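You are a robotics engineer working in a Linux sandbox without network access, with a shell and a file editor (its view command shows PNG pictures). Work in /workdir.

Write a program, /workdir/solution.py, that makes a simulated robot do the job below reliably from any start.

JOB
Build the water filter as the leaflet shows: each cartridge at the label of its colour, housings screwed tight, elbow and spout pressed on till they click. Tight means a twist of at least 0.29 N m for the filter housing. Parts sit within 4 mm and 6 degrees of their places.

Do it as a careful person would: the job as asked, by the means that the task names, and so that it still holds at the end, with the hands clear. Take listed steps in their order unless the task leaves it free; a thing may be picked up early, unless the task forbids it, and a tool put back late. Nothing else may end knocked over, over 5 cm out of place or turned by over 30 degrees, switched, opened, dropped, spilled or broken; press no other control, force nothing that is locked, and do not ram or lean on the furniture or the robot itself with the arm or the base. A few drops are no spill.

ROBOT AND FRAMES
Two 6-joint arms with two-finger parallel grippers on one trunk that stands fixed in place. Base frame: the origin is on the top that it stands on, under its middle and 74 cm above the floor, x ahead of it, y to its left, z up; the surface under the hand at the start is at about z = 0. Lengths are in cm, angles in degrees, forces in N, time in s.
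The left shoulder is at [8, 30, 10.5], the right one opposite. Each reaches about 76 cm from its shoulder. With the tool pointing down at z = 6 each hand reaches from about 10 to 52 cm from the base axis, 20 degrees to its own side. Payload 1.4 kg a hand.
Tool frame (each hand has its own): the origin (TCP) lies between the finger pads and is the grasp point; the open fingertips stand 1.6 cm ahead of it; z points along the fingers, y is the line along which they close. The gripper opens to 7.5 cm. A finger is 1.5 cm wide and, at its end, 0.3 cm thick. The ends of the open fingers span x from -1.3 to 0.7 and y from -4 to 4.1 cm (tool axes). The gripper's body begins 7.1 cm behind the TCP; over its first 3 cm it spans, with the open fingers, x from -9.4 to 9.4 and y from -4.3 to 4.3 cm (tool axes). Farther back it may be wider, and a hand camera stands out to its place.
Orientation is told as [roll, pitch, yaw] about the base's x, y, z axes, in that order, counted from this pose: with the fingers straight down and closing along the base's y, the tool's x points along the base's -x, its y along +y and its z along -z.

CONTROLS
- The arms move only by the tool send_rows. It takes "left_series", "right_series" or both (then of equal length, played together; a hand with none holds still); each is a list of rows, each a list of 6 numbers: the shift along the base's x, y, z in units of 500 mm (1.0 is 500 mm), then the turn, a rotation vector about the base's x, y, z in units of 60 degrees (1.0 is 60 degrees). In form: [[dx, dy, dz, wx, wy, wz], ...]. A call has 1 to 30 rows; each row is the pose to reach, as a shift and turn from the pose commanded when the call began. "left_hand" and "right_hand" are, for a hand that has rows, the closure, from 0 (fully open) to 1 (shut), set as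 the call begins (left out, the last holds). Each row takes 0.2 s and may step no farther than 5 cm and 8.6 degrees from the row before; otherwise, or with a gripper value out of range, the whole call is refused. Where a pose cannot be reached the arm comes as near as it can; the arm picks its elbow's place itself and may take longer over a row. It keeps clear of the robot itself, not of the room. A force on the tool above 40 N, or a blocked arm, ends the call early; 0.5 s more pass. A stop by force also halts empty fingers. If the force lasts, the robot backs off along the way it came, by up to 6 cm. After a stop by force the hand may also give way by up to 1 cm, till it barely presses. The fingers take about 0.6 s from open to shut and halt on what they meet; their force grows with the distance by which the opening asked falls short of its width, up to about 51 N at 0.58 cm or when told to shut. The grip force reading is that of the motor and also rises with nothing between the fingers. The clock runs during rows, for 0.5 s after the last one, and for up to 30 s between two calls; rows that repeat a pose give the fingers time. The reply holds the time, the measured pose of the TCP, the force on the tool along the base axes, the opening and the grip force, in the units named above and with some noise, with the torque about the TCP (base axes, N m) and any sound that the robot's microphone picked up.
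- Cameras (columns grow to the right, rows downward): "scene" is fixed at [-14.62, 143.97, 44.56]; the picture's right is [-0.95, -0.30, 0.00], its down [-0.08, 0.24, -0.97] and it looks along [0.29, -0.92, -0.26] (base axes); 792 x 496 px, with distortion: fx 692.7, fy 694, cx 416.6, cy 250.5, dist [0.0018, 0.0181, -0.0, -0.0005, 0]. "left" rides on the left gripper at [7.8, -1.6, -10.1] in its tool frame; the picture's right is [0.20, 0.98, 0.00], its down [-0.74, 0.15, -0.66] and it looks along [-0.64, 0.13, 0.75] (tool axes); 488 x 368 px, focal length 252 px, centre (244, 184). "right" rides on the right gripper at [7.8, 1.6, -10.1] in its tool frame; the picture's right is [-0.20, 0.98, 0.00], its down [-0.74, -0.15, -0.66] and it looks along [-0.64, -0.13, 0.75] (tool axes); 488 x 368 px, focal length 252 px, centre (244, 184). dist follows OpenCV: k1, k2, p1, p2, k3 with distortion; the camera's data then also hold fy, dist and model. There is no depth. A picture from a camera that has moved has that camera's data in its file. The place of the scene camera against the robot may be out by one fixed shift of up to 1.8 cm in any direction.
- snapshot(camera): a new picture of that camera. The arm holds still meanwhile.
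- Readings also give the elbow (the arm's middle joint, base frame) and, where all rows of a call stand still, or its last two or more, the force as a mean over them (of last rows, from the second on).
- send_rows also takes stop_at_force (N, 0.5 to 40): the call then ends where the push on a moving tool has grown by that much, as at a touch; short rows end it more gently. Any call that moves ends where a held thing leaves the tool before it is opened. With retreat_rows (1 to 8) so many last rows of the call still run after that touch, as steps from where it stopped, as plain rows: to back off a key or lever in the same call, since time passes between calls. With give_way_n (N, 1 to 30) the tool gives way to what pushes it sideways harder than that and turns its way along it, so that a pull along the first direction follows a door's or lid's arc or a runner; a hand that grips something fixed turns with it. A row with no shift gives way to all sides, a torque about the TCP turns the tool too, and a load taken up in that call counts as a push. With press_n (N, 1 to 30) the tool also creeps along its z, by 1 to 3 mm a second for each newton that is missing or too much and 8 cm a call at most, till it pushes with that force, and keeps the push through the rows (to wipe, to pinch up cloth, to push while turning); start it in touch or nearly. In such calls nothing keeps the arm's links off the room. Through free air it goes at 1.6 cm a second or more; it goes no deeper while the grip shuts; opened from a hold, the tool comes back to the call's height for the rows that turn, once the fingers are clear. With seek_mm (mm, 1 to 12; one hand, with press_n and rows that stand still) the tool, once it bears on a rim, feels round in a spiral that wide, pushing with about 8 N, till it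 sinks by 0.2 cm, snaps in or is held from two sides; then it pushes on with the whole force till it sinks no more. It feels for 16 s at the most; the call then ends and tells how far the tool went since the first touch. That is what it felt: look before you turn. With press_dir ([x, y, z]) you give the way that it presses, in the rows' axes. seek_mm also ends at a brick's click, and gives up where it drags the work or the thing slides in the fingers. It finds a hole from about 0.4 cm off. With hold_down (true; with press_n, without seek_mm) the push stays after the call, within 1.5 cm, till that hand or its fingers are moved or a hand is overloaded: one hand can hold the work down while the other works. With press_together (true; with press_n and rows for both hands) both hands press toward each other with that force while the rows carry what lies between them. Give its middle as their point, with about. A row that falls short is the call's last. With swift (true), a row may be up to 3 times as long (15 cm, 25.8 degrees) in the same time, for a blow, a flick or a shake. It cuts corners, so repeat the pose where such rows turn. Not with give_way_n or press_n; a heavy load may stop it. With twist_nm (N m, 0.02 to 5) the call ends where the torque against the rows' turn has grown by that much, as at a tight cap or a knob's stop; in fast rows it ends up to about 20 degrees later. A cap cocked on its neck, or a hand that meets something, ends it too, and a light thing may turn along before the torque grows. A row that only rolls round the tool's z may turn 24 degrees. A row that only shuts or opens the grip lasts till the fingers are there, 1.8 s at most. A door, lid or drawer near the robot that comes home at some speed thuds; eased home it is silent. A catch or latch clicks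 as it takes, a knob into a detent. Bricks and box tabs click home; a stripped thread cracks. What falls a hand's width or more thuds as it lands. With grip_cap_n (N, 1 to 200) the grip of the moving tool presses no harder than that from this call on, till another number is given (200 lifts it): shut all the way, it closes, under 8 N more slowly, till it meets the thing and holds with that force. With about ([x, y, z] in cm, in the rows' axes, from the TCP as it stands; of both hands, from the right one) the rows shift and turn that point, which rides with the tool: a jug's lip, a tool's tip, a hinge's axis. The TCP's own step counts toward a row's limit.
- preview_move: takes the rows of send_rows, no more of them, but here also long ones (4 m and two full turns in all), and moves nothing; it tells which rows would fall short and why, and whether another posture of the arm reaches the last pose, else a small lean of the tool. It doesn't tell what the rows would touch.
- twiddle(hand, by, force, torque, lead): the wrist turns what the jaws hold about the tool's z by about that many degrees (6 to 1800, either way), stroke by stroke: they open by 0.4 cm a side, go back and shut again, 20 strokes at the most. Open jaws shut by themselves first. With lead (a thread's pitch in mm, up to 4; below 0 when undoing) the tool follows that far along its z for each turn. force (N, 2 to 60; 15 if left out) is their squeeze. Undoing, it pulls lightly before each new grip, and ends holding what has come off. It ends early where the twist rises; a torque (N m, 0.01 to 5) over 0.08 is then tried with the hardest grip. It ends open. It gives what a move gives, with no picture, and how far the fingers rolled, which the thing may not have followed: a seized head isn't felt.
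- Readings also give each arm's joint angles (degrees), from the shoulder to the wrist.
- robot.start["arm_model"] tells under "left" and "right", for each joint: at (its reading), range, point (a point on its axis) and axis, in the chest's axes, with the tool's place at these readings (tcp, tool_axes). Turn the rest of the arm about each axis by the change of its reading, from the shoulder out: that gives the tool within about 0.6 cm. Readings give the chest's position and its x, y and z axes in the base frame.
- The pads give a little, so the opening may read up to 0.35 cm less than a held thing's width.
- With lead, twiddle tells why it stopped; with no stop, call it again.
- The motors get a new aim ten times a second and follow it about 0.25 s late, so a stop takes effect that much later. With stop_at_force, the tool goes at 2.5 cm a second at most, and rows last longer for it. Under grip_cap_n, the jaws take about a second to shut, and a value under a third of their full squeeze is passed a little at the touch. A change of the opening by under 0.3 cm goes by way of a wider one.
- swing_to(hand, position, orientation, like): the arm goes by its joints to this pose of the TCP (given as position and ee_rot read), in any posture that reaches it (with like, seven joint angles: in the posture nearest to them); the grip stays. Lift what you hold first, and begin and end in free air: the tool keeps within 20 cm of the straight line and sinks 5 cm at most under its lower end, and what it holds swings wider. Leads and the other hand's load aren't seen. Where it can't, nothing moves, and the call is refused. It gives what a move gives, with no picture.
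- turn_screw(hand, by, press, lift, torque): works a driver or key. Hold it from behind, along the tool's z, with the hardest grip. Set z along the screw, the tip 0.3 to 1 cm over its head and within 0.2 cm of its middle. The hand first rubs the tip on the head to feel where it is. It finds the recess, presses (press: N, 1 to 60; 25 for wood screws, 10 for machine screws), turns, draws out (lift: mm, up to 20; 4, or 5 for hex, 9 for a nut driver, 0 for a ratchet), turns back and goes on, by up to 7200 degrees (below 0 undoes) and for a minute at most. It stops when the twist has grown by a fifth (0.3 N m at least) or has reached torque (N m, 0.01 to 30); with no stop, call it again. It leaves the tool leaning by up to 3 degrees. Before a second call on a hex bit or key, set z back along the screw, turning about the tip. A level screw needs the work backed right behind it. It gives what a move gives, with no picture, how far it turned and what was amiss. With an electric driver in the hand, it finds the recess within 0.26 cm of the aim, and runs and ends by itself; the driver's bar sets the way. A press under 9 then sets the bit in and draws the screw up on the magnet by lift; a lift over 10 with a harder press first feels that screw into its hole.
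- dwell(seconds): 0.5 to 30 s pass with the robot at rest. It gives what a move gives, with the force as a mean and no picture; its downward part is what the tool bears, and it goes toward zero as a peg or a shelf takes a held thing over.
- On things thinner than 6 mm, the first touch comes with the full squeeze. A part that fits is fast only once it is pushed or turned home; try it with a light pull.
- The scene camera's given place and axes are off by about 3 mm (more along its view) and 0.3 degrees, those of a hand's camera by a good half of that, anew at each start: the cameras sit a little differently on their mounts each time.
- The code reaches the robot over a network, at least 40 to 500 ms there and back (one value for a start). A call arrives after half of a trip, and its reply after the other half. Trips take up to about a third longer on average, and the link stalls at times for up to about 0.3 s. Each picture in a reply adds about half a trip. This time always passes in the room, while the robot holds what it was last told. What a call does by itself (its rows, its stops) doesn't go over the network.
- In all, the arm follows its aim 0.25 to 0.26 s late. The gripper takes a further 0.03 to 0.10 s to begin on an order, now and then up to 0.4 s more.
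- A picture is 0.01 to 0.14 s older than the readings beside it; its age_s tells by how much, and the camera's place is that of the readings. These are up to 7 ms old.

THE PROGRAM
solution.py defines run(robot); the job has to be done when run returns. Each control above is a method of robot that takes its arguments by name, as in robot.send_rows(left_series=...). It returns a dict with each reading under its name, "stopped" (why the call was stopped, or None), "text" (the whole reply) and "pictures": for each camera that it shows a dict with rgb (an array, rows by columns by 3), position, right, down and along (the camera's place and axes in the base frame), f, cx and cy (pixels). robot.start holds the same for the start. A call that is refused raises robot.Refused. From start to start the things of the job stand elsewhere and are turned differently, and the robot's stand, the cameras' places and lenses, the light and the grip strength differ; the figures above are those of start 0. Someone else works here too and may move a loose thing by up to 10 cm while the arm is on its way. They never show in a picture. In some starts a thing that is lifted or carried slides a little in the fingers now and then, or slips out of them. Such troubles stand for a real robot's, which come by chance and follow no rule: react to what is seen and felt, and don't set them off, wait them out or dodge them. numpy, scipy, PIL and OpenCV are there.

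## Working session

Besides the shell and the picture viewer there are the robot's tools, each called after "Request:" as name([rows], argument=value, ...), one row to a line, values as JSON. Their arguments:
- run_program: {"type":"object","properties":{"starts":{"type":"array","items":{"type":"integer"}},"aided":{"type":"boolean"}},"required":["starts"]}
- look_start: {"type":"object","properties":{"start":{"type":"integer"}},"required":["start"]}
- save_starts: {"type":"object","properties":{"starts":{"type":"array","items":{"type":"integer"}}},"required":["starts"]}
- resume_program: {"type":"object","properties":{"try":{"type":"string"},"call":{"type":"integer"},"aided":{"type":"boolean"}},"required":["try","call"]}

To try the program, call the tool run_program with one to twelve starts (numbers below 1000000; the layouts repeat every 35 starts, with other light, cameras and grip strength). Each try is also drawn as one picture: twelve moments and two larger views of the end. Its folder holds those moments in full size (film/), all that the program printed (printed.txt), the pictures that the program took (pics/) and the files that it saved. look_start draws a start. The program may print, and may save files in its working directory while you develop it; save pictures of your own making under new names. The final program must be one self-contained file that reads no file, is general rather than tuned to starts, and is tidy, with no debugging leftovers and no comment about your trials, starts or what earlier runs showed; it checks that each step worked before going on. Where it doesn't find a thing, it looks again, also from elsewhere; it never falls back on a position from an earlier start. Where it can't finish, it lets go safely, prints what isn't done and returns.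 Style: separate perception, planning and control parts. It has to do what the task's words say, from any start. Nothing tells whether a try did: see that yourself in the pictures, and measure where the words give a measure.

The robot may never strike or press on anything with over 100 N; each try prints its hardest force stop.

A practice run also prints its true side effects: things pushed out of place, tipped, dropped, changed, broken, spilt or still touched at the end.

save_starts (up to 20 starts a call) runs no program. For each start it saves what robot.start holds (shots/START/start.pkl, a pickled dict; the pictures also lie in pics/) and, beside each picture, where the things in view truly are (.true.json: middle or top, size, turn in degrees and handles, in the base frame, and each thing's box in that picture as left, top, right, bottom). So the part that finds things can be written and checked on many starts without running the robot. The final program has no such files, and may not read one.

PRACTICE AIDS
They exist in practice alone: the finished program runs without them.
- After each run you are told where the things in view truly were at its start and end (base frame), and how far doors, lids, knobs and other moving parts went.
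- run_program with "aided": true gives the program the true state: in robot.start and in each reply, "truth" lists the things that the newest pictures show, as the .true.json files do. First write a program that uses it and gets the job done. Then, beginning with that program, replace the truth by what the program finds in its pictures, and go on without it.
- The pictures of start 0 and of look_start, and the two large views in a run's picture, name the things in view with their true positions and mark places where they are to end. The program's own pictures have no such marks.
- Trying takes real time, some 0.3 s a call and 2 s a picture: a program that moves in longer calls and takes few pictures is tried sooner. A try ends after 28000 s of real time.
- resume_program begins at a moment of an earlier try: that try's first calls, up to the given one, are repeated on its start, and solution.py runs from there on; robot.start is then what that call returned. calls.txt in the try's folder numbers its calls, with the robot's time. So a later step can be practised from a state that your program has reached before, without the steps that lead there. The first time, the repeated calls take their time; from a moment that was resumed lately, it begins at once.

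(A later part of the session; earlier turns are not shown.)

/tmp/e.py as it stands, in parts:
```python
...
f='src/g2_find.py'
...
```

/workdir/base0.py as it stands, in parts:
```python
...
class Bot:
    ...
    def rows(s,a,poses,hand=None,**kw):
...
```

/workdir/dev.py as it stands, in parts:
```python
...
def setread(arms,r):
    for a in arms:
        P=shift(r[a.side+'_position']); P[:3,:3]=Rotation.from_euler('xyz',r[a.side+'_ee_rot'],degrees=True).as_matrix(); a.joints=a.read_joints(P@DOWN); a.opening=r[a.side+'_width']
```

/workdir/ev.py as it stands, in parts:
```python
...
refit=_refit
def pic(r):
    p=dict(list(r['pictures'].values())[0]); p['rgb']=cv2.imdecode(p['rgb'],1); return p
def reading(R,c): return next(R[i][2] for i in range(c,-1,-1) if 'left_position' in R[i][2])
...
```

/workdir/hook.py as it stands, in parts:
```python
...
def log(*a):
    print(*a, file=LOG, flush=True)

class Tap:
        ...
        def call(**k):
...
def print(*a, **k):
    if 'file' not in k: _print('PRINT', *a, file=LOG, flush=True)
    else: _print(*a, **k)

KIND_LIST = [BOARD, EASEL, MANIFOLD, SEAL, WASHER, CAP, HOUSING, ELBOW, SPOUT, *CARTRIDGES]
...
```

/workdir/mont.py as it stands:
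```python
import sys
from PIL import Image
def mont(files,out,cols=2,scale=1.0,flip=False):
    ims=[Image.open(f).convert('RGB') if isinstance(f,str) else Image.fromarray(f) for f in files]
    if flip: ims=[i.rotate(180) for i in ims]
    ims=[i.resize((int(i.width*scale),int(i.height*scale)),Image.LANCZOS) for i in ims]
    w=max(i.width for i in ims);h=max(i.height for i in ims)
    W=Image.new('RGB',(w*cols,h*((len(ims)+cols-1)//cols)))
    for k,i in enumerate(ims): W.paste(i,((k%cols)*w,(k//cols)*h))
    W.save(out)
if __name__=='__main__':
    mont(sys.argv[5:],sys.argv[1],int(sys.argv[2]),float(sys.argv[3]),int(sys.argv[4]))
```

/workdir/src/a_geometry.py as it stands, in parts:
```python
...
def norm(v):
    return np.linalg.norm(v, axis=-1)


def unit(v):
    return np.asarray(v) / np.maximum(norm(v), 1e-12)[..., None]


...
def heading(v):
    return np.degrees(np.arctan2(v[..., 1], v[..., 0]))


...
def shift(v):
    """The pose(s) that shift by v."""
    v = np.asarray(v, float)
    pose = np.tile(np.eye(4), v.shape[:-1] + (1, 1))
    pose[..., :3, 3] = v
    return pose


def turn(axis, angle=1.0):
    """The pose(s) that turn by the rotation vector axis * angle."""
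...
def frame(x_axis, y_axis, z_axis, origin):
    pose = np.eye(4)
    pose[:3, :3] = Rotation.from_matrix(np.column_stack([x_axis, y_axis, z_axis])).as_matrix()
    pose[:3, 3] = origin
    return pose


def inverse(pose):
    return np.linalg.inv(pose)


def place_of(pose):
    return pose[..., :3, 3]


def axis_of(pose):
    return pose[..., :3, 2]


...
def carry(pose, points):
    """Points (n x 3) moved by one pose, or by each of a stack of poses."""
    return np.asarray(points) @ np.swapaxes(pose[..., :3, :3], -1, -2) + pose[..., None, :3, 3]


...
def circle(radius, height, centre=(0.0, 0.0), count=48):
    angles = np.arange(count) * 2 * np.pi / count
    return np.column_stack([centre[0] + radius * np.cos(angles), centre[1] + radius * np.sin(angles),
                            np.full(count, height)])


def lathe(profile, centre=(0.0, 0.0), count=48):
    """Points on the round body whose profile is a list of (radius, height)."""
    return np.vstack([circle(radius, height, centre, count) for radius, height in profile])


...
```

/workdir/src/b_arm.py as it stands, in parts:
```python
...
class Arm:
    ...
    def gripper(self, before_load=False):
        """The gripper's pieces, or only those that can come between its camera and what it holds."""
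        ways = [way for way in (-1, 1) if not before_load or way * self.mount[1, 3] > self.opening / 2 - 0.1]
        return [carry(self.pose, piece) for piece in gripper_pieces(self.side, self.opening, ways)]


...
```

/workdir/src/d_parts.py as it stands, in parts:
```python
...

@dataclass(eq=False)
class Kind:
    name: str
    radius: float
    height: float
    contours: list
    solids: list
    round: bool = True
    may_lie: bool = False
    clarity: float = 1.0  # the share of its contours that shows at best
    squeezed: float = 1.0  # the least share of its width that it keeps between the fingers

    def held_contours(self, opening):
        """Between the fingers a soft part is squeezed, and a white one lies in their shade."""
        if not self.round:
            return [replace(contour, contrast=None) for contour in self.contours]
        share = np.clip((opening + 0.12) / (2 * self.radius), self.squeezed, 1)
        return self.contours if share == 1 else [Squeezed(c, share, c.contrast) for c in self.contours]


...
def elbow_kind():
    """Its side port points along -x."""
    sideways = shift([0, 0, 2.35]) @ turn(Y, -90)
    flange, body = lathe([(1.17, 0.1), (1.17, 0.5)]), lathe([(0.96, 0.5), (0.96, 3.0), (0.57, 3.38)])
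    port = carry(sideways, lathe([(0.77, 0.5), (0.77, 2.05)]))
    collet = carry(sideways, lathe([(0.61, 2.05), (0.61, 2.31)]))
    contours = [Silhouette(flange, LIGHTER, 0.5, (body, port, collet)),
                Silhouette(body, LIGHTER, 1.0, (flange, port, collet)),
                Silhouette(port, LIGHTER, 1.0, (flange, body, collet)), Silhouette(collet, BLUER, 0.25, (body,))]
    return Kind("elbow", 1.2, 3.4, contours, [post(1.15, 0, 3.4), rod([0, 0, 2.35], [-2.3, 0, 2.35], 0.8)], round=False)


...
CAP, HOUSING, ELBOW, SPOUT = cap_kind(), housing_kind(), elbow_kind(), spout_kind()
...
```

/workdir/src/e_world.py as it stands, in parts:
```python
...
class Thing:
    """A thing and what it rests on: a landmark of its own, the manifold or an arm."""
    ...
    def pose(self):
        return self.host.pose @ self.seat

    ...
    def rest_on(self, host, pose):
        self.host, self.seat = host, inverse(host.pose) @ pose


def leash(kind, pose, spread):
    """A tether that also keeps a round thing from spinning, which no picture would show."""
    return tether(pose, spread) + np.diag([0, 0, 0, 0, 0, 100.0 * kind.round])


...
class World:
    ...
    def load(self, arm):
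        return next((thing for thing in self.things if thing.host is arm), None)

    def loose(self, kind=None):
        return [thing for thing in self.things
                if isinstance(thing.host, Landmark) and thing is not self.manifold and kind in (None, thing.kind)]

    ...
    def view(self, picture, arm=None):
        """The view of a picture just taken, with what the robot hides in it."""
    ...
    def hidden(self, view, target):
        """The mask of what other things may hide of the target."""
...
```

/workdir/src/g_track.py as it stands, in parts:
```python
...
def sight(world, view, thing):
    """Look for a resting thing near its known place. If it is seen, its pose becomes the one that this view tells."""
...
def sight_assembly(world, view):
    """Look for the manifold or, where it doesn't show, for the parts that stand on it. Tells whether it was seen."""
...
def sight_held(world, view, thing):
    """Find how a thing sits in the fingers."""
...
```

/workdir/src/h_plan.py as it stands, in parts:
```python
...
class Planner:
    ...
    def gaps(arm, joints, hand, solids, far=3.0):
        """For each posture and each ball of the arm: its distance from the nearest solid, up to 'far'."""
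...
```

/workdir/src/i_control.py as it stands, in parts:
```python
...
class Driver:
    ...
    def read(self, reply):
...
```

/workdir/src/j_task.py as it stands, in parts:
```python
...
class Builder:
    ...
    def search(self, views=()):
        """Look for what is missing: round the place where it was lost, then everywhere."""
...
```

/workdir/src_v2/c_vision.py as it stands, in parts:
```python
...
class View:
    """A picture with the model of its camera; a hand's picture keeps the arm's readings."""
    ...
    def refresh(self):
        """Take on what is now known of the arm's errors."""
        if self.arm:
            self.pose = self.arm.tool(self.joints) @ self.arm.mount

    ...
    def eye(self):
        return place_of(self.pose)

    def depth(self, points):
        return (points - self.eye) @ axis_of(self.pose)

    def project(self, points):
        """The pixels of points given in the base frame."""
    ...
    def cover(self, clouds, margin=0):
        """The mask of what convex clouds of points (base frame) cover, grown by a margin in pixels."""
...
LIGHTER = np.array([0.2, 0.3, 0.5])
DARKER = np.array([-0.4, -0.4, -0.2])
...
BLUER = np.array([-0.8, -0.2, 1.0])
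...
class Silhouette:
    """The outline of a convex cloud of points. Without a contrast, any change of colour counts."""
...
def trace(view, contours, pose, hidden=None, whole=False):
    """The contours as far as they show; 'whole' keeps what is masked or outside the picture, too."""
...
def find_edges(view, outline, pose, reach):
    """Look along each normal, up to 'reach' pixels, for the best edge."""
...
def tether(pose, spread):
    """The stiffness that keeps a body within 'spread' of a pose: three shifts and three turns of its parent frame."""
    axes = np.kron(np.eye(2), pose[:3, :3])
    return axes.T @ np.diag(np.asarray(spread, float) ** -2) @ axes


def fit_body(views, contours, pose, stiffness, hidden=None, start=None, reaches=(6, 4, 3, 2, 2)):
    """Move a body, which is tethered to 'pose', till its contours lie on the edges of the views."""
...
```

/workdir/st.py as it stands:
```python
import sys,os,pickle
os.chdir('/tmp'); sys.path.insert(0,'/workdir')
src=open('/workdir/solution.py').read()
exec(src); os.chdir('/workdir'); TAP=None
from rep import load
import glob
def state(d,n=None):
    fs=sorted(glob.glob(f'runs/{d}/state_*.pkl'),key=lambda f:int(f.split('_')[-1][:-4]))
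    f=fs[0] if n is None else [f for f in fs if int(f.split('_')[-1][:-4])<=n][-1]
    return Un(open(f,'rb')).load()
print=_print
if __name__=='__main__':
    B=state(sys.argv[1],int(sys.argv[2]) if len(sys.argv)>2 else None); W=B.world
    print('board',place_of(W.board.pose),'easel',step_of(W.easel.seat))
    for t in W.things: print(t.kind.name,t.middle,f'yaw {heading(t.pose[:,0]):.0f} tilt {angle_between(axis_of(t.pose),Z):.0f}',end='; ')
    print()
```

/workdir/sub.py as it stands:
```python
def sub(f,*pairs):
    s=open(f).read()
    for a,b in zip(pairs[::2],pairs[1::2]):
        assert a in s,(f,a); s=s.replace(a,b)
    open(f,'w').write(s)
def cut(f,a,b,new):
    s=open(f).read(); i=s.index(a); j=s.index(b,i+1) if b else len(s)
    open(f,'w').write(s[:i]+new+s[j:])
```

```bash
cd /workdir; grep -n "PRINT\|ADVANCE \(elbow\|spout\)" runs/015_start7/log.txt | cut -c1-70 | tail -19 | tr '\n' '|'; echo; n=$(grep -n "ADVANCE spout" runs/015_start7/log.txt | tail -1 | cut -d: -f1); ./ll 015_start7 $n $((n+90)) | grep -v "fit \(housing\|cap\|cream\|black\|orange\)" | cut -c1-150
```

```text
57:PRINT Trying again: the seal has slipped out.|87:PRINT Trying again: the seal has slipped out.|113:PRINT Trying again: the seal has slipped out.|145:PRINT Trying again: the manifold isn't where it was.|181:PRINT Trying again: the manifold isn't where it was.|215:PRINT Trying again: the manifold isn't where it was.|249:PRINT Trying again: the manifold isn't where it was.|283:PRINT Trying again: the manifold isn't where it was.|318:PRINT Trying again: the manifold isn't where it was.|1084:=== ADVANCE elbow 1 call 669 cpu 57|1142:=== ADVANCE spout 1 call 706 cpu 59|1596:PRINT Trying again: the spout doesn't go on.|1597:PRINT Giving up the spout doesn't go on|1607:PRINT Not done: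 spout at OUT.|
=== ADVANCE spout 1 call 706 cpu 59
 mem 262 MB wall 38
MOVE spout right tilt 30 cost 4.2 [ 48.88 -22.18 7.12] -> [ 33.8 -18.22 4.2 ] OUT
#707 t1435 l n18 [18.97,29.84,22.67] F [-0.4,1.6,0.5] w 3.45 0.0 
#708 t1438 r n11 {right_hand: 0.67} [43.67,-18.76,21.62] F [-4.6,-1.9,-3.7] w 2.43 0.0 
#709s fit spout sup 0.62 n 58 moved [-0.13 0.18 -0.07] turn 0.1 tilt 0.3
#710 t1442 r n10 [46.93,-20.82,14.7] F [0.0,-0.2,2.1] w 2.43 0.1 
#711s fit spout sup 0.62 n 65 moved [ 0.07 -0.21 -0.1 ] turn 0.5 tilt 0.3
#712 t1444 r n5 [48.62,-22.18,11.64] F [-0.7,0.5,1.1] w 2.43 0.1 
#713 t1446 r n3 [48.89,-22.48,10.86] F [2.8,1.2,1.9] w 2.43 0.0 
#714 t1447 r n3 {grip_cap_n: 200,right_hand: 1.0} [48.89,-22.5,10.84] F [-3.9,-1.0,-0.1] w 0.7 57.1 
#715 t1449 r n5 [48.82,-22.64,12.99] F [-4.6,-1.1,-2.3] w 0.7 57.1 
#716s fit spout sup 0.66 n 69 moved [ 0.07 -0.02 0. ] turn 0.8 tilt 0.6
#717 t1454 r n21 [27.57,-18.47,17.79] F [2.1,1.9,0.5] w 0.7 57.0 
#718s fit spout sup 0.63 n 65 moved [ 0.03 -0.03 -0.03] turn 0.4 tilt 0.6
 fit manifold sup 0.95 n 31 moved [-0. -0.01 0.08] turn 0.2 tilt 0.1 err [ 0.13 -0. 0.04] ttilt 0 [0.7,7.5]
#719 t1457 r n6 [33.39,-18.55,17.64] F [1.6,2.3,0.7] w 0.7 56.6 
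#720s fit spout sup 0.63 n 67 moved [ 0.09 -0.03 -0.07] turn 0.9 tilt 1.2
 fit manifold sup 0.99 n 7 moved [ 0.13 -0.1 0.03] turn 0.1 tilt 0.1 err [ 0.27 -0.1 0. ] ttilt 0 [0.7,7.5]
#721 t1459 r n4 [33.36,-18.74,16.73] F [1.0,1.2,1.8] w 0.7 56.9 
#722 t1460 r n2 [33.36,-18.64,16.78] F [3.4,1.9,1.9] w 0.7 56.6 
#723 t1462 r n2 [33.47,-18.68,16.78] F [1.0,0.2,-0.3] w 0.7 57.0 
#724s fit spout sup 0.58 n 61 moved [ 0.05 0. -0.02] turn 0.2 tilt 0.5
 fit manifold sup 0.88 n 7 moved [ 0.09 -0.08 0.02] turn 0.1 tilt 0.1 err [ 0.22 -0.08 -0.01] ttilt 0 [0.7,7.5]
#725 t1464 r n3 [33.39,-18.7,16.29] F [2.4,0.7,1.6] w 0.7 57.2 
#726 t1465 r n2 [33.36,-18.62,16.31] F [2.5,0.2,-0.3] w 0.7 57.2 
#727s fit spout sup 0.58 n 61 moved [ 0.01 0.02 -0.03] turn 0.3 tilt 0.3
 fit manifold sup 0.99 n 5 moved [0.04 0. 0.01] turn 0.1 tilt 0.1 err [ 0.17 0.01 -0.02] ttilt 0 [0.7,7.5]
 rel before [0.18 0.06 1.85] [0. 0.]
#728 t1467 r n3 S15 [33.36,-18.4,15.96] F [3.3,3.3,3.4] w 0.7 57.4 
#729 t1468 r n3 S15 [33.25,-18.47,15.86] F [-1.9,-0.3,1.7] w 0.7 56.3 
#730 t1470 r n3 [33.25,-18.47,16.65] F [-1.8,-1.1,-3.8] w 0.7 56.8 
 SLIDE spout False [-0.1 0.14 2.21]
 rel before [-0.1 0.14 2.21] [0.02 0.16]
#731 t1471 r n3 [33.45,-18.5,16.29] F [-2.1,-1.4,-3.0] w 0.7 56.9 
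#732 t1472 r n2 S15 [33.5,-18.54,15.88] F [0.8,0.1,2.4] w 0.7 56.8 
#733 t1474 r n3 S15 [33.39,-18.53,15.86] F [1.6,0.5,5.1] w 0.7 57.9 
#734 t1475 r n3 [33.31,-18.65,16.56] F [-2.5,-0.7,-3.4] w 0.7 57.3 
 SLIDE spout False [0.12 0.07 2.11]
 rel before [0.12 0.07 2.11] [-0.02 -0.16]
#735 t1476 r n2 [33.23,-18.47,16.48] F [0.1,-0.3,-0.2] w 0.7 56.8 
#736 t1478 r n2 [33.17,-18.41,16.41] F [-1.2,-1.4,-2.4] w 0.7 56.9 
#737 t1479 r n3 S15 [33.07,-18.45,15.9] F [1.7,0.7,2.0] w 0.7 57.3 
#738 t1480 r n3 S15 [33.06,-18.54,15.86] F [-0.3,1.0,6.5] w 0.7 56.4 
#739 t1482 r n3 [33.06,-18.51,16.73] F [-3.1,-2.4,-4.9] w 0.7 57.0 
 SLIDE spout False [-0.01 -0.22 2.28]
 rel before [-0.01 -0.22 2.28] [-0.13 0.1 ]
#740 t1483 r n2 [33.41,-18.33,16.44] F [-1.1,-0.6,-0.7] w 0.7 57.0 
#741 t1484 r n3 S15 [33.44,-18.39,15.91] F [2.6,1.9,2.8] w 0.7 57.1 
#742 t1486 r n3 S15 [33.32,-18.38,15.86] F [1.6,0.9,5.1] w 0.7 56.7 
#743 t1487 r n3 [33.4,-18.34,16.79] F [-2.9,-1.9,-3.7] w 0.7 56.5 
 SLIDE spout False [-0.18 0.15 2.34]
 rel before [-0.18 0.15 2.34] [0.15 0.06]
#744 t1488 r n2 [33.4,-18.68,16.32] F [1.2,0.9,1.0] w 0.7 56.6 
#745 t1490 r n3 S15 [33.3,-18.68,15.89] F [1.2,2.1,1.0] w 0.7 57.0 
#746 t1491 r n3 S15 [33.32,-18.64,15.86] F [1.0,1.3,6.2] w 0.7 57.2 
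#747 t1492 r n3 [33.34,-18.65,16.48] F [-1.5,-0.3,-2.6] w 0.7 56.7 
```

```bash
cd /workdir; python mont.py v/a.png 2 0.8 0 runs/015_start7/ov/0711.jpg runs/015_start7/ov/0727.jpg
```

```text
(no output)
```

View /workdir/v/a.png

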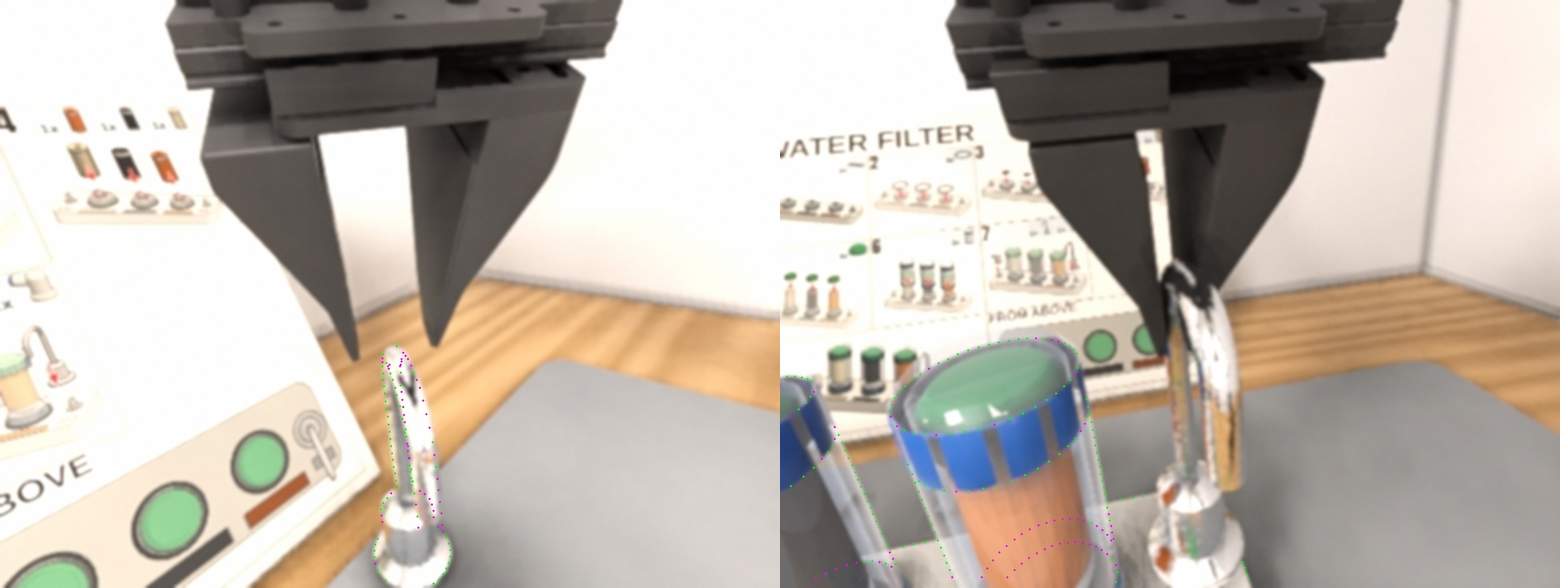

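```bash
cd /workdir; cat > ev2.py <<'EOF'
"""offline: believed offset of the foot from the seat once the part has truly entered, for several in-hand estimators"""
exec(open("ev.py").read().split("\nif __name__")[0])
def eps(d,kinds):
    ep=None
    for l in open(f'runs/{d}/log.txt'):
        m=re.match(r'#(\d+)',l)
        if m: c=int(m[1])
        if l.startswith('MOVE'):
            ep=dict(kind=re.split(' left| right',l)[0][5:],n0=c,pre=[],pics=[],grip=0,tilt=re.search(r'tilt (\S+)',l)[1],place=l.split('] ')[-1].strip(),side='left' if ' left' in l else 'right')
        elif ep and "hand': 1.0" in l and not ep['pics']: ep['grip']=c
        elif ep and ' snap ' in l: ep['pics' if ep['grip'] else 'pre'].append(c)
        elif ep and 'rel before' in l: ep['s0']=c
        elif ep and 'SLIDE' in l and 'True' in l:
            ep['s1']=c
            if any(k in ep['kind'] for k in kinds): yield ep
            ep=None
def anchored(W,v,th,seat0,spread):
    across = unit(np.cross(Y, axis_of(seat0)))
    grip = frame(across, np.cross(axis_of(seat0), across), axis_of(seat0), [0, 0, 0])
    st = leash(th.kind, inverse(grip) @ seat0, spread); v.refresh(); v=copy.copy(v); v.blocked = v.cover(v.arm.gripper(before_load=True), 2)
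    th.seat=seat0; f=refit(W,v,th,th.pose,st,[]); th.rest_on(v.arm,f.pose); return f
if __name__=='__main__':
 kinds=sys.argv[2:] or ['spout','elbow']
 for d in ['014_start3','014_start19','015_start20','015_start26','015_start7','014_start9','015_start23','015_start32'][int(sys.argv[1])::2]:
    E=list(eps(d,kinds))
    if E: R=load('runs/'+d)
    for ep in E:
        B=state(d,ep['n0']); W=B.world; k=next(k for k in KIND_LIST if k.name==ep['kind']); a=next(a for a in W.arms if a.side==ep['side'])
        step=next(s for s in W.steps if s.kind is k and s.place==ep['place']); setread(W.arms,reading(R,ep['grip']))
        if not W.loose(k): continue
        th=min(W.loose(k),key=lambda t:norm(t.middle-place_of(a.pose)))
        for c in ep['pre']: setread(W.arms,reading(R,c)); sight(W,W.view(pic(R[c][2]),a),th)
        setread(W.arms,reading(R,ep['grip'])); seat=inverse(a.pose)@th.pose
        h=-(inverse(seat))[2,3]*-1; seat0=shift(-Y*carry(seat,[[0,0,h]])[0])@seat
        th.host,th.seat=a,seat0; alt=[Thing(k,a,seat0) for _ in range(2)]; sup=[]
        for c in ep['pics'][:5]:
            setread(W.arms,reading(R,c)); v=W.view(pic(R[c][2]),a); f=sight_held(W,v,th)
            W.things.remove(th); g=anchored(W,v,alt[1],seat0,[.12,.25,.05,1.5,.5,3]); W.things.append(th); sight_assembly(W,v)
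        rel=lambda t:turn(Z,-heading(-a.pose[:,0]))[:3,:3]@place_of(t.pose-W.manifold.pose@step.seat)
        for c in range(ep['s0']+1,ep['s1']+1):
            setread(W.arms,reading(R,c))
            if rel(th)[2]<min(.8,step.entry-.45): break
        print(d[-9:],k.name[:5],a.side[0],ep['tilt'],'now',rel(th),'grasp',rel(alt[0]),'anch',rel(alt[1]),f'{f.support if f else 0:.2f} {g.support:.2f}')
EOF
./par ev2.py | sort -k2,2; sed -i "s/or \['spout','elbow'\]/or os.environ.get('K','spout elbow').split()/" ev2.py; K=cap ./par ev2.py 30
```

```text
15_start7 elbow l 40 now [-0.18 -0.06  0.14] grasp [-0.15 -0.03  0.35] anch [-0.25 -0.07  0.27] 0.79 0.73
4_start19 elbow l -20 now [ 0.01  0.01 -0.11] grasp [-0.01 -0.07 -0.18] anch [ 0.04  0.02 -0.17] 0.81 0.82
5_start20 elbow r 40 now [-0.19  0.03  0.79] grasp [0.88 0.03 0.88] anch [ 0.81 -0.    0.84] 0.75 0.67
14_start3 spout l 30 now [ 0.36 -0.01  0.3 ] grasp [ 0.21 -0.25  0.38] anch [ 0.28 -0.01  0.42] 0.68 0.70
4_start19 spout l 30 now [ 0.29 -0.04  0.49] grasp [ 0.17 -0.1   0.64] anch [ 0.2  -0.05  0.61] 0.63 0.67
5_start20 spout l 15 now [-0.01  0.06  0.7 ] grasp [ 0.16 -0.02  0.68] anch [0.03 0.05 0.68] 0.64 0.63
5_start26 spout r 15 now [ 0.05 -0.02  0.66] grasp [ 0.17 -0.1   0.79] anch [-0.02 -0.03  0.8 ] 0.55 0.56
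14_start3 cap l 9 now [-0.02 -0.07  0.15] grasp [-0.05 -0.27  0.18] anch [-0.04 -0.07  0.17] 0.92 0.91
14_start3 cap l 27 now [0.07 0.   0.08] grasp [-0.04 -0.21  0.22] anch [-0.09 -0.02  0.17] 0.96 0.87
14_start3 cap r 45 now [0.28 0.2  0.24] grasp [0.14 0.2  0.32] anch [0.15 0.21 0.27] 0.73 0.70
5_start20 cap l 18 now [ 0.06 -0.01 -0.02] grasp [ 0.09 -0.02  0.02] anch [ 0.04 -0.    0.  ] 0.88 0.87
5_start20 cap l 9 now [ 0.13 -0.02  0.03] grasp [ 0.19 -0.05  0.05] anch [ 0.13 -0.02  0.01] 0.92 0.51
5_start20 cap l 45 now [ 0.13 -0.    0.16] grasp [-0.31 -0.05  0.51] anch [-0.43 -0.04  0.33] 0.87 0.54
15_start7 cap l 18 now [ 0.02 -0.07  0.03] grasp [ 0.11 -0.09  0.1 ] anch [-0.02 -0.08  0.07] 0.93 0.92
15_start7 cap r 18 now [ 0.18  0.01 -0.08] grasp [0.13 0.03 0.01] anch [ 0.08  0.03 -0.01] 0.89 0.86
15_start7 cap r 27 now [ 0.11 -0.   -0.  ] grasp [-0.05  0.01  0.09] anch [-0.02  0.02  0.07] 0.89 0.85
5_start23 cap l 18 now [ 0.05 -0.01  0.02] grasp [ 0.01 -0.06  0.02] anch [ 0.03 -0.01  0.02] 0.91 0.92
5_start23 cap l 45 now [ 0.18 -0.02  0.09] grasp [-0.09 -0.09  0.12] anch [ 0.04 -0.03  0.11] 0.85 0.83
5_start23 cap r 36 now [ 0.29  0.02 -0.01] grasp [0.16 0.06 0.1 ] anch [0.14 0.03 0.04] 0.89 0.84
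4_start19 cap l 18 now [-0.02  0.02  0.19] grasp [-0.05 -0.02  0.17] anch [-0.02  0.01  0.18] 0.95 0.94
4_start19 cap r 27 now [-0.06 -0.08  0.12] grasp [-0.09 -0.11  0.16] anch [-0.13 -0.07  0.14] 0.84 0.78
4_start19 cap r 27 now [ 0.22 -0.   -0.  ] grasp [ 0.21 -0.04  0.11] anch [0.1  0.01 0.06] 0.85 0.81
5_start26 cap r 18 now [0.05 0.   0.08] grasp [-0.07  0.03  0.11] anch [ 0.01 -0.    0.11] 0.85 0.84
5_start26 cap r 18 now [ 0.07 -0.01 -0.05] grasp [ 0.05  0.01 -0.02] anch [ 0.04 -0.   -0.03] 0.85 0.85
5_start26 cap r 18 now [ 0.1  -0.05 -0.06] grasp [ 0.1  -0.01 -0.01] anch [ 0.11 -0.04 -0.02] 0.79 0.70
14_start9 cap l 18 now [0.05 0.03 0.13] grasp [-0.   -0.12  0.12] anch [0.04 0.03 0.13] 0.93 0.92
14_start9 cap r 27 now [ 0.14  0.01 -0.01] grasp [ 0.02 -0.13  0.07] anch [0.04 0.02 0.05] 0.88 0.86
14_start9 cap l 45 now [ 0.   -0.07  0.22] grasp [-0.15 -0.23  0.3 ] anch [-0.12 -0.08  0.25] 0.95 0.92
5_start32 cap l 18 now [ 0.03 -0.06  0.01] grasp [-0.01 -0.1  -0.02] anch [ 0.03 -0.06 -0.01] 0.92 0.90
5_start32 cap r 36 now [ 0.26 -0.08  0.03] grasp [ 0.29 -0.07  0.  ] anch [ 0.28 -0.08  0.  ] 0.90 0.81
5_start32 cap l 27 now [0.11 0.   0.1 ] grasp [-0.09 -0.02  0.22] anch [-0.05 -0.01  0.19] 0.93 0.85
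```

```bash
cd /workdir; cat > pk.py <<'EOF'
import re,sys,numpy as np
d,kind=sys.argv[1:3]; rows=[]; last=None
for l in open(f'runs/{d}/log.txt'):
    if 'stop_at_force' in l:
        m=re.findall(r'\[([^]]*)\]',l); last=[float(x) for x in m[0].split(',')]+[float(m[1].split(',')[2])]
    if 'SLIDE '+kind in l: rows.append(last)
    if 'fit '+kind in l and rows: print(len(rows),l.strip()[:70])
R=np.array(rows); R=R[np.argsort(R[:,2])]
for r in R[:8]: print(r,end='')
print(); print(R.min(0),R.max(0),np.median(R,0)); print(R[np.argsort(-R[:,0])[:10],:3].tolist())
EOF
python pk.py 015_start7 spout
```

```text
7 fit spout sup 0.64 n 65 moved [-0.23 -0.06 -0.04] turn 2.0 tilt 1.6 at
7 fit spout sup 0.60 n 61 moved [ 0.02 -0.   -0.03] turn 0.1 tilt 0.3 at
26 fit spout sup 0.61 n 59 moved [-0.57  0.   -0.02] turn 3.8 tilt 3.8 at
26 fit spout sup 0.61 n 58 moved [-0.02  0.01 -0.02] turn 0.6 tilt 0.5 at
54 fit spout sup 0.58 n 52 moved [-0.7   0.54  0.04] turn 5.5 tilt 5.6 at
54 fit spout sup 0.70 n 63 moved [-0.34  0.46  0.12] turn 0.9 tilt 0.1 at
[ 33.22 -18.5   15.82   2.7 ][ 32.83 -18.4   15.82   4.1 ][ 33.37 -18.29  15.82   4.4 ][ 33.07 -18.5   15.83   4.1 ][ 33.31 -18.41  15.83   3.8 ][ 33.13 -18.41  15.83   4.8 ][ 33.03 -18.25  15.83   5.3 ][ 32.9  -18.43  15.84   5.3 ]
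[ 32.66 -18.82  15.82   1.7 ] [ 33.64 -18.04  15.94   6.8 ] [ 33.135 -18.47   15.87    4.65 ]
[[33.64, -18.39, 15.87], [33.63, -18.41, 15.89], [33.57, -18.14, 15.88], [33.55, -18.34, 15.87], [33.54, -18.57, 15.86], [33.53, -18.76, 15.89], [33.46, -18.73, 15.87], [33.45, -18.47, 15.87], [33.39, -18.53, 15.86], [33.37, -18.29, 15.82]]
```

```bash
cd /workdir; cat > slides.py <<'EOF'
import re,sys,glob,numpy as np
for d in sorted(glob.glob(f'runs/{sys.argv[1]}_*')):
    held=None; o=[]; n=0
    for l in open(d+'/log.txt'):
        m=re.match(r'#(\d+)',l)
        if m: c=int(m[1])
        if l.startswith('MOVE'): kind=re.split(' left| right',l)[0][5:]; held=False; k=0
        elif l.startswith('==='): held=None
        elif held is False and "hand': 1.0" in l: held=True
        elif held and "hand':" in l and "hand': 1.0" not in l: held=None
        elif held and l.startswith('   fit '+kind) and prev.split()[1]=='snap' and (kind!='seal' or sys.argv[1]>'015'):
            mv=np.array(re.search(r'moved \[([^]]*)\]',l)[1].split(),float); t=float(re.search(r'turn (\S+)',l)[1]); k+=1; n+=1
            tt=re.search(r'ttilt (\d+)',l)
            if np.linalg.norm(mv)>.38 or t>4.5: o.append(f"#{c}({k}) {kind[:5]} {np.linalg.norm(mv):.1f} z{mv[2]:.1f} {t:.0f}° s{re.search(r'sup 0(...)',l)[1]} tt{tt and tt[1]}")
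        prev=l
    print(d[9:],n,'; '.join(o))
EOF
python slides.py 015; python slides.py 014
```

```text
start0 0 
start1 0 
start10 0 
start13 0 
start16 0 
start20 70 #353(1) cap 0.1 z-0.0 9° s.87 tt0; #631(1) elbow 0.6 z-0.1 2° s.76 ttNone
start21 0 
start23 75 #223(5) washe 0.3 z-0.2 20° s.95 tt20; #229(7) washe 0.1 z0.0 6° s.84 tt9; #632(2) elbow 1.0 z-0.4 16° s.68 ttNone; #680(2) elbow 1.1 z-0.3 20° s.68 ttNone
start26 65 #530(1) elbow 0.9 z-0.3 12° s.63 ttNone; #532(2) elbow 0.6 z-0.1 2° s.69 ttNone; #585(1) elbow 0.5 z-0.2 8° s.75 ttNone
start28 0 
start32 65 #681(2) elbow 0.9 z-0.3 17° s.70 ttNone
start7 88 #842(8) spout 0.6 z-0.0 4° s.61 ttNone; #969(10) spout 0.9 z0.0 6° s.58 ttNone
start12 0 
start19 84 #617(1) elbow 0.6 z0.3 12° s.48 ttNone
start3 205 #997(2) elbow 0.5 z-0.0 2° s.23 tt1; #1121(2) elbow 0.5 z0.0 0° s.35 tt0
start9 130 #185(1) washe 0.2 z0.2 19° s.96 tt17
```

```bash
cd /workdir; n=$(grep -n "^#625 " runs/015_start23/log.txt | cut -d: -f1); ./ll 015_start23 $n $((n+24)) | cut -c1-150; n=$(grep -n "^#520 " runs/015_start26/log.txt | cut -d: -f1); ./ll 015_start26 $n $((n+50)) | cut -c1-130 | grep "fit\|PRINT\|MOVE\|hand: 1"; cat > cp.py <<'EOF'
"""cp.py cols scale run:call[:o] ... : montage of hand pictures (upright)"""
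import sys,cv2; from rep import load; from mont import mont
C={}; ims=[]
for a in sys.argv[3:]:
    d,c,*o=a.split(':'); d=d or last; last=d
    if o: ims.append(cv2.resize(cv2.imread(f'runs/{d}/ov/{int(c):04d}.jpg')[...,::-1],None,fx=float(sys.argv[2])/2,fy=float(sys.argv[2])/2,interpolation=cv2.INTER_AREA)); continue
    if d not in C: C={d:load('runs/'+d)}
    ims.append(cv2.resize(cv2.imdecode(list(C[d][int(c)][2]['pictures'].values())[0]['rgb'],1)[::-1,::-1],None,fx=float(sys.argv[2]),fy=float(sys.argv[2]),interpolation=cv2.INTER_CUBIC))
mont(ims,'v/a.png',int(sys.argv[1]))
EOF
python cp.py 3 1 015_start23:630 :632 015_start32:681 015_start26:530 :532 :536
```

```text
#625s fit elbow sup 0.80 n 27 moved [ 0.05 -0.18 0.04] turn 0.1 tilt 0.1
#626 t1193 l n5 [45.63,30.36,4.55] F [-0.2,0.0,2.4] w 3.48 0.0 
#627 t1194 l n3 [45.53,30.21,3.7] F [-3.7,-0.7,1.3] w 3.48 0.0 
#628 t1195 l n3 {grip_cap_n: 200,left_hand: 1.0} [45.47,30.22,3.58] F [-4.0,-1.0,0.4] w 1.77 55.6 
#629 t1197 l n5 [45.36,30.22,5.67] F [0.7,0.8,-1.7] w 1.77 56.2 
#630s fit elbow sup 0.67 n 17 moved [ 0.01 -0.04 0.02] turn 0.5 tilt 0.6
#631 t1200 l n11 [33.51,30.14,10.38] F [-1.0,-0.1,0.1] w 1.77 56.0 
#632s fit elbow sup 0.68 n 16 moved [-0.05 0.87 -0.38] turn 16.5 tilt 16.5
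 fit manifold sup 0.98 n 7 moved [0.04 0.1 0.02] turn 0.1 tilt 0.1 err [ 0.26 -0.01 0.01] ttilt 0 [0.7,7.5]
 fit housing sup 0.41 n 8 moved [0.03 0.06 0.23] turn 0.2 tilt 0.3 err [ 0.28 -0.05 0.23] ttilt 0 [4.4,15.8]
PRINT Trying again: the manifold isnt where it was.
#633 t1204 l n11 [45.7,30.27,6.79] F [2.0,1.1,2.2] w 1.77 56.1 
#634s fit elbow sup 0.65 n 15 moved [-0.01 -0.08 0.01] turn 1.3 tilt 1.3
#521s fit elbow sup 0.76 n 20 moved [-0.18 0.08 -0.01] turn 0.0 tilt 0.0
#523s fit elbow sup 0.50 n 15 moved [ 0.01 0.22 -0. ] turn 0.8 tilt 0.0
#528 t1005 r n3 {grip_cap_n: 200,right_hand: 1.0} [50.62,-10.66,3.43] F [0.4,0.3,1.5] w 1.77 50.1 
#530s fit elbow sup 0.63 n 18 moved [ 0.53 0.66 -0.35] turn 11.9 tilt 11.4
#532s fit elbow sup 0.69 n 22 moved [-0.56 -0.17 -0.05] turn 2.0 tilt 0.2
#536s fit elbow sup 0.90 n 24 moved [-0.68 -0.04 -0.05] turn 0.4 tilt 1.0
MOVE elbow left tilt 40 cost 3.1 [31.49 14.24 2.71] -> [33.85 -9.02 4.32] IN
#539s fit elbow sup 0.68 n 18 moved [ 0.48 -0.06 0.06] turn 0.0 tilt 0.1
#541s fit elbow sup 0.46 n 14 moved [0.29 0.15 0.02] turn 0.2 tilt 0.0
PRINT Trying again: the elbow isnt where it was.
MOVE elbow left tilt 40 cost 3.0 [31.6 14.02 2.41] -> [33.89 -9.02 4.32] IN
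#552s fit elbow sup 0.66 n 17 moved [0.33 0.18 0.11] turn 0.1 tilt 0.0
#554s fit elbow sup 0.49 n 16 moved [0.08 0.18 0. ] turn 0.4 tilt 0.0
```

View /workdir/v/a.png

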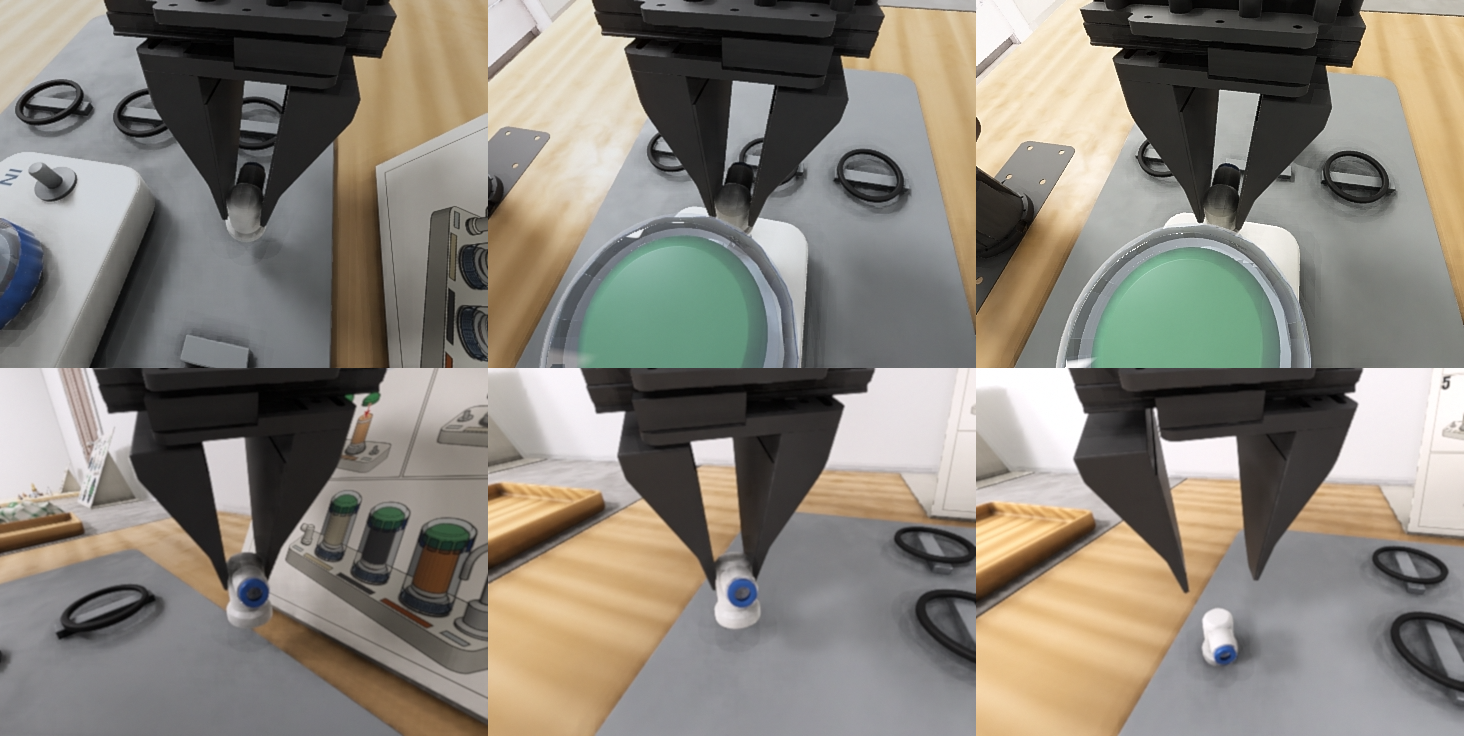

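```bash
cd /workdir; cat > elv.py <<'EOF'
"""collect close views of elbow/spout (standing and held) with pose estimates -> pickle"""
exec(open("ev.py").read().split("\nif __name__")[0])
def eps(d):
    ep=None
    for l in list(open(f'runs/{d}/log.txt'))+['===']:
        m=re.match(r'#(\d+)',l)
        if m: c=int(m[1])
        if l.startswith('===') and ep:
            if ep['kind'] in('elbow','spout'): yield ep
            ep=None
        if l.startswith('MOVE'):
            ep=dict(kind=re.split(' left| right',l)[0][5:],n0=c,pre=[],pics=[],post=[],grip=0,open=0,tilt=re.search(r'tilt (\S+)',l)[1],side='left' if ' left' in l else 'right')
        elif ep and "hand': 1.0" in l and not ep['pics']: ep['grip']=c
        elif ep and "hand':" in l and ep['pics'] and not ep['open']: ep['open']=c
        elif ep and ' snap ' in l: ep['post' if ep['open'] else 'pics' if ep['grip'] else 'pre'].append(c)
out=[]
for d in ['014_start3','014_start19','015_start20','015_start26','015_start7','014_start9','015_start23','015_start32']:
    R=load('runs/'+d); E=list(eps(d))
    for ep in (E if len(E)<7 else E[:1]+E[-3:]):
        B=state(d,ep['n0']); W=B.world; k=next(k for k in KIND_LIST if k.name==ep['kind']); a=next(a for a in W.arms if a.side==ep['side'])
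        if not W.loose(k): continue
        th=W.loose(k)[0]
        for c in ep['pre']:
            setread(W.arms,reading(R,c)); v=W.view(pic(R[c][2]),a); sight(W,v,th); out.append((d,c,k.name,'pre',R[c][2]['pictures'],v.pose,th.pose,cv2.imencode('.png',v.blocked|W.hidden(v,th))[1],a.pose))
        if not ep['grip']: continue
        setread(W.arms,reading(R,ep['grip'])); seat=inverse(a.pose)@th.pose
        seat0=shift(-Y*carry(seat,[[0,0,inverse(seat)[2,3]]])[0])@seat
        for c in ep['pics'][:4]:
            setread(W.arms,reading(R,c)); v=W.view(pic(R[c][2]),a); out.append((d,c,k.name,'held',R[c][2]['pictures'],v.pose,a.pose@seat0,cv2.imencode('.png',v.cover(a.gripper(before_load=True),2))[1],a.pose))
pickle.dump(out,open('elv.pkl','wb')); print(Counter((o[2],o[3]) for o in out))
EOF
python elv.py; cat > elw.py <<'EOF'
import sys,pickle; sys.path.insert(0,'src')
from j_task import *
from mont import mont
np.set_printoptions(precision=2,suppress=True,linewidth=200)
def views(kind,mode):
    for d,c,k,m,p,vp,pose,bl,tool in pickle.load(open('elv.pkl','rb')):
        if k==kind and m in mode:
            p=dict(list(p.values())[0]); p['rgb']=cv2.imdecode(p['rgb'],1); v=View(p); v.raw=p['rgb']; v.pose=vp; v.blocked=cv2.imdecode(bl,0); v.tag=f'{d[9:]}:{c}'; v.tool=tool; yield v,pose
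def tile(v,contours,pose,mid,rad,size=250):
    P=carry(pose,[mid])[0]; u=v.project(P); s=-size/2/(rad*252/v.depth(P)); M=np.array([[s,0,size/2-s*u[0]],[0,s,size/2-s*u[1]]])
    im=cv2.warpAffine(v.raw,M,(size,size),flags=cv2.INTER_CUBIC); t=trace(v,contours,pose)
    if len(t.points):
        find_edges(v,t,pose,2); ok=(np.abs(t.gaps(v,pose))<1)&(t.strengths>.3)
        for q,o in zip(v.project(carry(pose,t.points))*s+M[:,2],ok): cv2.circle(im,(int(round(q[0])),int(round(q[1]))),1,(0,200,0) if o else (255,0,255),-1)
    cv2.putText(im,v.tag,(3,13),0,.45,(255,255,0),1); return im
if __name__=='__main__':
    ims=[]
    for v,p in views('elbow','pre'):
        if norm(v.eye-place_of(p))<21: ims.append(tile(v,ELBOW.contours,p,[-.4,0,1.7],3))
    mont(ims[:12],'v/a.png',6); print(len(ims))
EOF
python elw.py
```

```text
Counter({('elbow', 'held'): 51, ('elbow', 'pre'): 38, ('spout', 'held'): 28, ('spout', 'pre'): 18})
22
```

View /workdir/v/a.png

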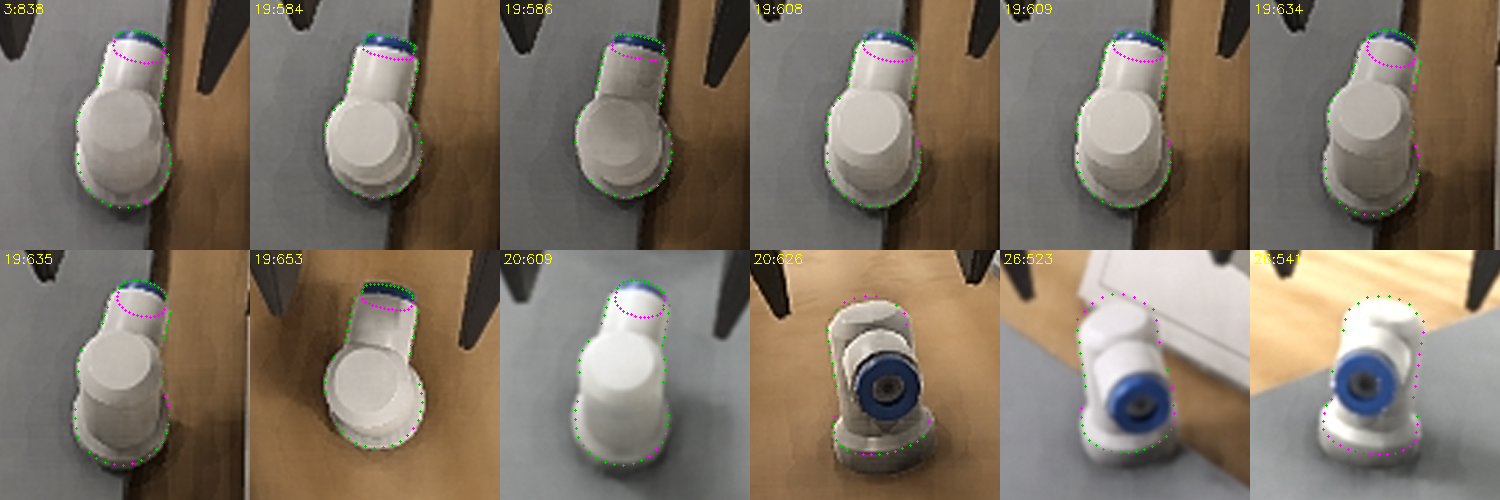

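```bash
cd /workdir; cat > q.py <<'EOF'
from sub import *
sub('src/c_vision.py','''@dataclass
class Rim:''','''@dataclass
class Placed:
    """A contour that is given in a frame of its own."""
    contour: object
    place: np.ndarray
    contrast: np.ndarray = None
    weight: float = 1.0
    behind: tuple = ()

    def sample(self, view, pose):
        points, normals = self.contour.sample(view, pose @ self.place)
        return carry(self.place, points), normals


@dataclass
class Rim:''')
cut('src/d_parts.py','''    flange, body = lathe([(1.17''','''    return Kind("elbow"''','''    flange, body = lathe([(1.17, 0), (1.17, 0.5)]), lathe([(0.96, 0.5), (0.96, 3.0), (0.6, 3.38)])
    port = carry(sideways, lathe([(0.77, 0.5), (0.77, 2.05)]))
    collet = carry(sideways, lathe([(0.61, 2.05), (0.61, 2.31)]))
    contours = [Rim(1.17, 0.5, (1, -1), (0.2, 1), LIGHTER, 0.5, (body, port, collet)),
                Rim(1.17, 0.03, (1, -1), (1, 0), None, 0.4, (port, collet)),
                Silhouette(body, LIGHTER, 1.0, (flange, port, collet)),
                Silhouette(port, LIGHTER, 1.0, (flange, body, collet)),
                Placed(Rim(0.61, 2.31, (1, 0), (-0.3, 1)), sideways, BLUER + 0.5 * DARKER, 0.4),
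                Placed(Rim(0.61, 2.31, (0, 1), (0.5, -1)), sideways, BLUER, 0.2, (body, port))]
''')
EOF
python q.py; cat > elx.py <<'EOF'
from elw import *
K=ELBOW if sys.argv[1]=='elbow' else SPOUT; ims=[]; last=None
for v,p in views(K.name,'pre held'):
    held=norm(place_of(inverse(v.tool)@p@shift(Z*(2.3 if K is ELBOW else 10.2))))<2
    if not held:
        f=fit_body([v],K.contours,p,tether(p,[.5,.5,.1,.3,.3,5]),reaches=(14,10,7,4,3,2)); g=fit_body([v],K.contours,p,tether(p,[.5,.5,.1,.3,.3,5])); f=max(f,g,key=lambda f:f.support)
        if last is not None and not washeld and norm(place_of(f.pose-last))<2: print(f'\n{v.tag} pre {f.support:.2f}',place_of(f.pose-last),end=' '); ims.append(tile(v,K.contours,f.pose,[-.4,0,1.7],3))
        last=f.pose; seat0=None; n=0
    else:
        if seat0 is None:
            seat=inverse(v.tool)@shift(Z*(p[2,3]-last[2,3]))@last; old=inverse(v.tool)@p; d=place_of(last-lastp); seat0=inverse(v.tool)@shift(d)@p
        p=v.tool@seat0; C=K.held_contours(1); f=fit_body([v],C,p,tether(np.eye(4),[.3,.3,.08,1.5,1.5,3])); n+=1
        print(f'| {f.support:.2f}',turn(Z,-heading(-v.tool[:,0]))[:2,:3]@place_of(f.pose-p),end='')
        if n==1: ims.append(tile(v,C,f.pose,[-.4,0,1.7],3))
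    washeld=held
    if not held: lastp=p
mont(ims[int(sys.argv[2]):][:12],'v/a.png',6)
EOF
python elx.py elbow 10
```

```text
3:838 pre 0.86 [-0.02 -0.26 -0.02] | 0.75 [-0.01  0.12]| 0.56 [0.01 0.03]| 0.77 [-0.01  0.12]
19:586 pre 0.95 [-0.04 -0.22  0.  ] | 0.86 [ 0.04 -0.03]| 0.84 [ 0.02 -0.  ]| 0.85 [ 0.04 -0.02]
19:609 pre 0.87 [-0. -0.  0.] | 0.76 [-0.25  0.03]| 0.57 [-0.22 -0.05]| 0.75 [-0.25  0.03]
19:635 pre 0.77 [-0.    0.   -0.01] | 0.73 [-0.09  0.03]| 0.82 [-0.08  0.03]
19:653 pre 0.86 [0.13 0.   0.02] | 0.79 [-0.1   0.06]| 0.83 [0.01 0.07]| 0.88 [-0.03  0.05]| 0.91 [-0.03  0.05]
20:609 pre 0.79 [ 0.02 -0.07 -0.02] | 0.69 [-0.03  0.05]| 0.72 [-0.03  0.03]
20:626 pre 0.57 [-0.11  0.2  -0.08] | 0.65 [-0.18 -0.01]| 0.59 [-0.19 -0.01]| 0.61 [-0.31 -0.03]| 0.61 [-0.32 -0.03]
26:523 pre 0.66 [-0.08 -0.13 -0.01] | 0.66 [-0.08 -0.03]| 0.61 [-0.18 -0.03]
26:541 pre 0.55 [ 0.03  0.04 -0.01] 
7:674 pre 0.78 [-0.04  0.03 -0.  ] | 0.70 [-0.14 -0.04]| 0.69 [-0.17 -0.03]| 0.67 [-0.14  0.01]| 0.67 [-0.22 -0.03]
9:570 pre 0.08 [ 0.17 -1.08  0.03] 
9:1101 pre 0.94 [-0.   -0.03  0.07] | 0.70 [-0.06  0.12]| 0.82 [0.  0.1]| 0.71 [-0.05  0.12]
9:1126 pre 0.91 [ 0.02 -0.07  0.07] | 0.74 [-0.06  0.13]| 0.78 [-0.02  0.09]| 0.73 [-0.06  0.12]
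9:1152 pre 0.91 [-0.02 -0.03  0.07] | 0.74 [-0.04  0.13]| 0.75 [0.03 0.11]| 0.72 [-0.04  0.13]
23:602 pre 0.88 [-0.06 -0.06 -0.  ] | 0.71 [-0.08 -0.02]| 0.68 [-0.25 -0.05]| 0.75 [-0.07 -0.01]
23:625 pre 0.86 [ 0.04 -0.15  0.01] | 0.67 [0.   0.02]| 0.58 [ 0.02 -0.03]| 0.65 [-0.04 -0.01]
23:649 pre 0.86 [-0.06 -0.2   0.02] | 0.74 [0.13 0.03]| 0.60 [ 0.01 -0.08]| 0.74 [0.12 0.03]
23:673 pre 0.87 [-0.04 -0.06 -0.01] | 0.70 [0.   0.04]| 0.50 [0.04 0.01]| 0.66 [-0.04  0.01]
32:674 pre 0.86 [ 0.08 -0.09  0.03] | 0.72 [-0.07 -0.  ]| 0.57 [-0.01 -0.02]| 0.64 [0.03 0.03]
```

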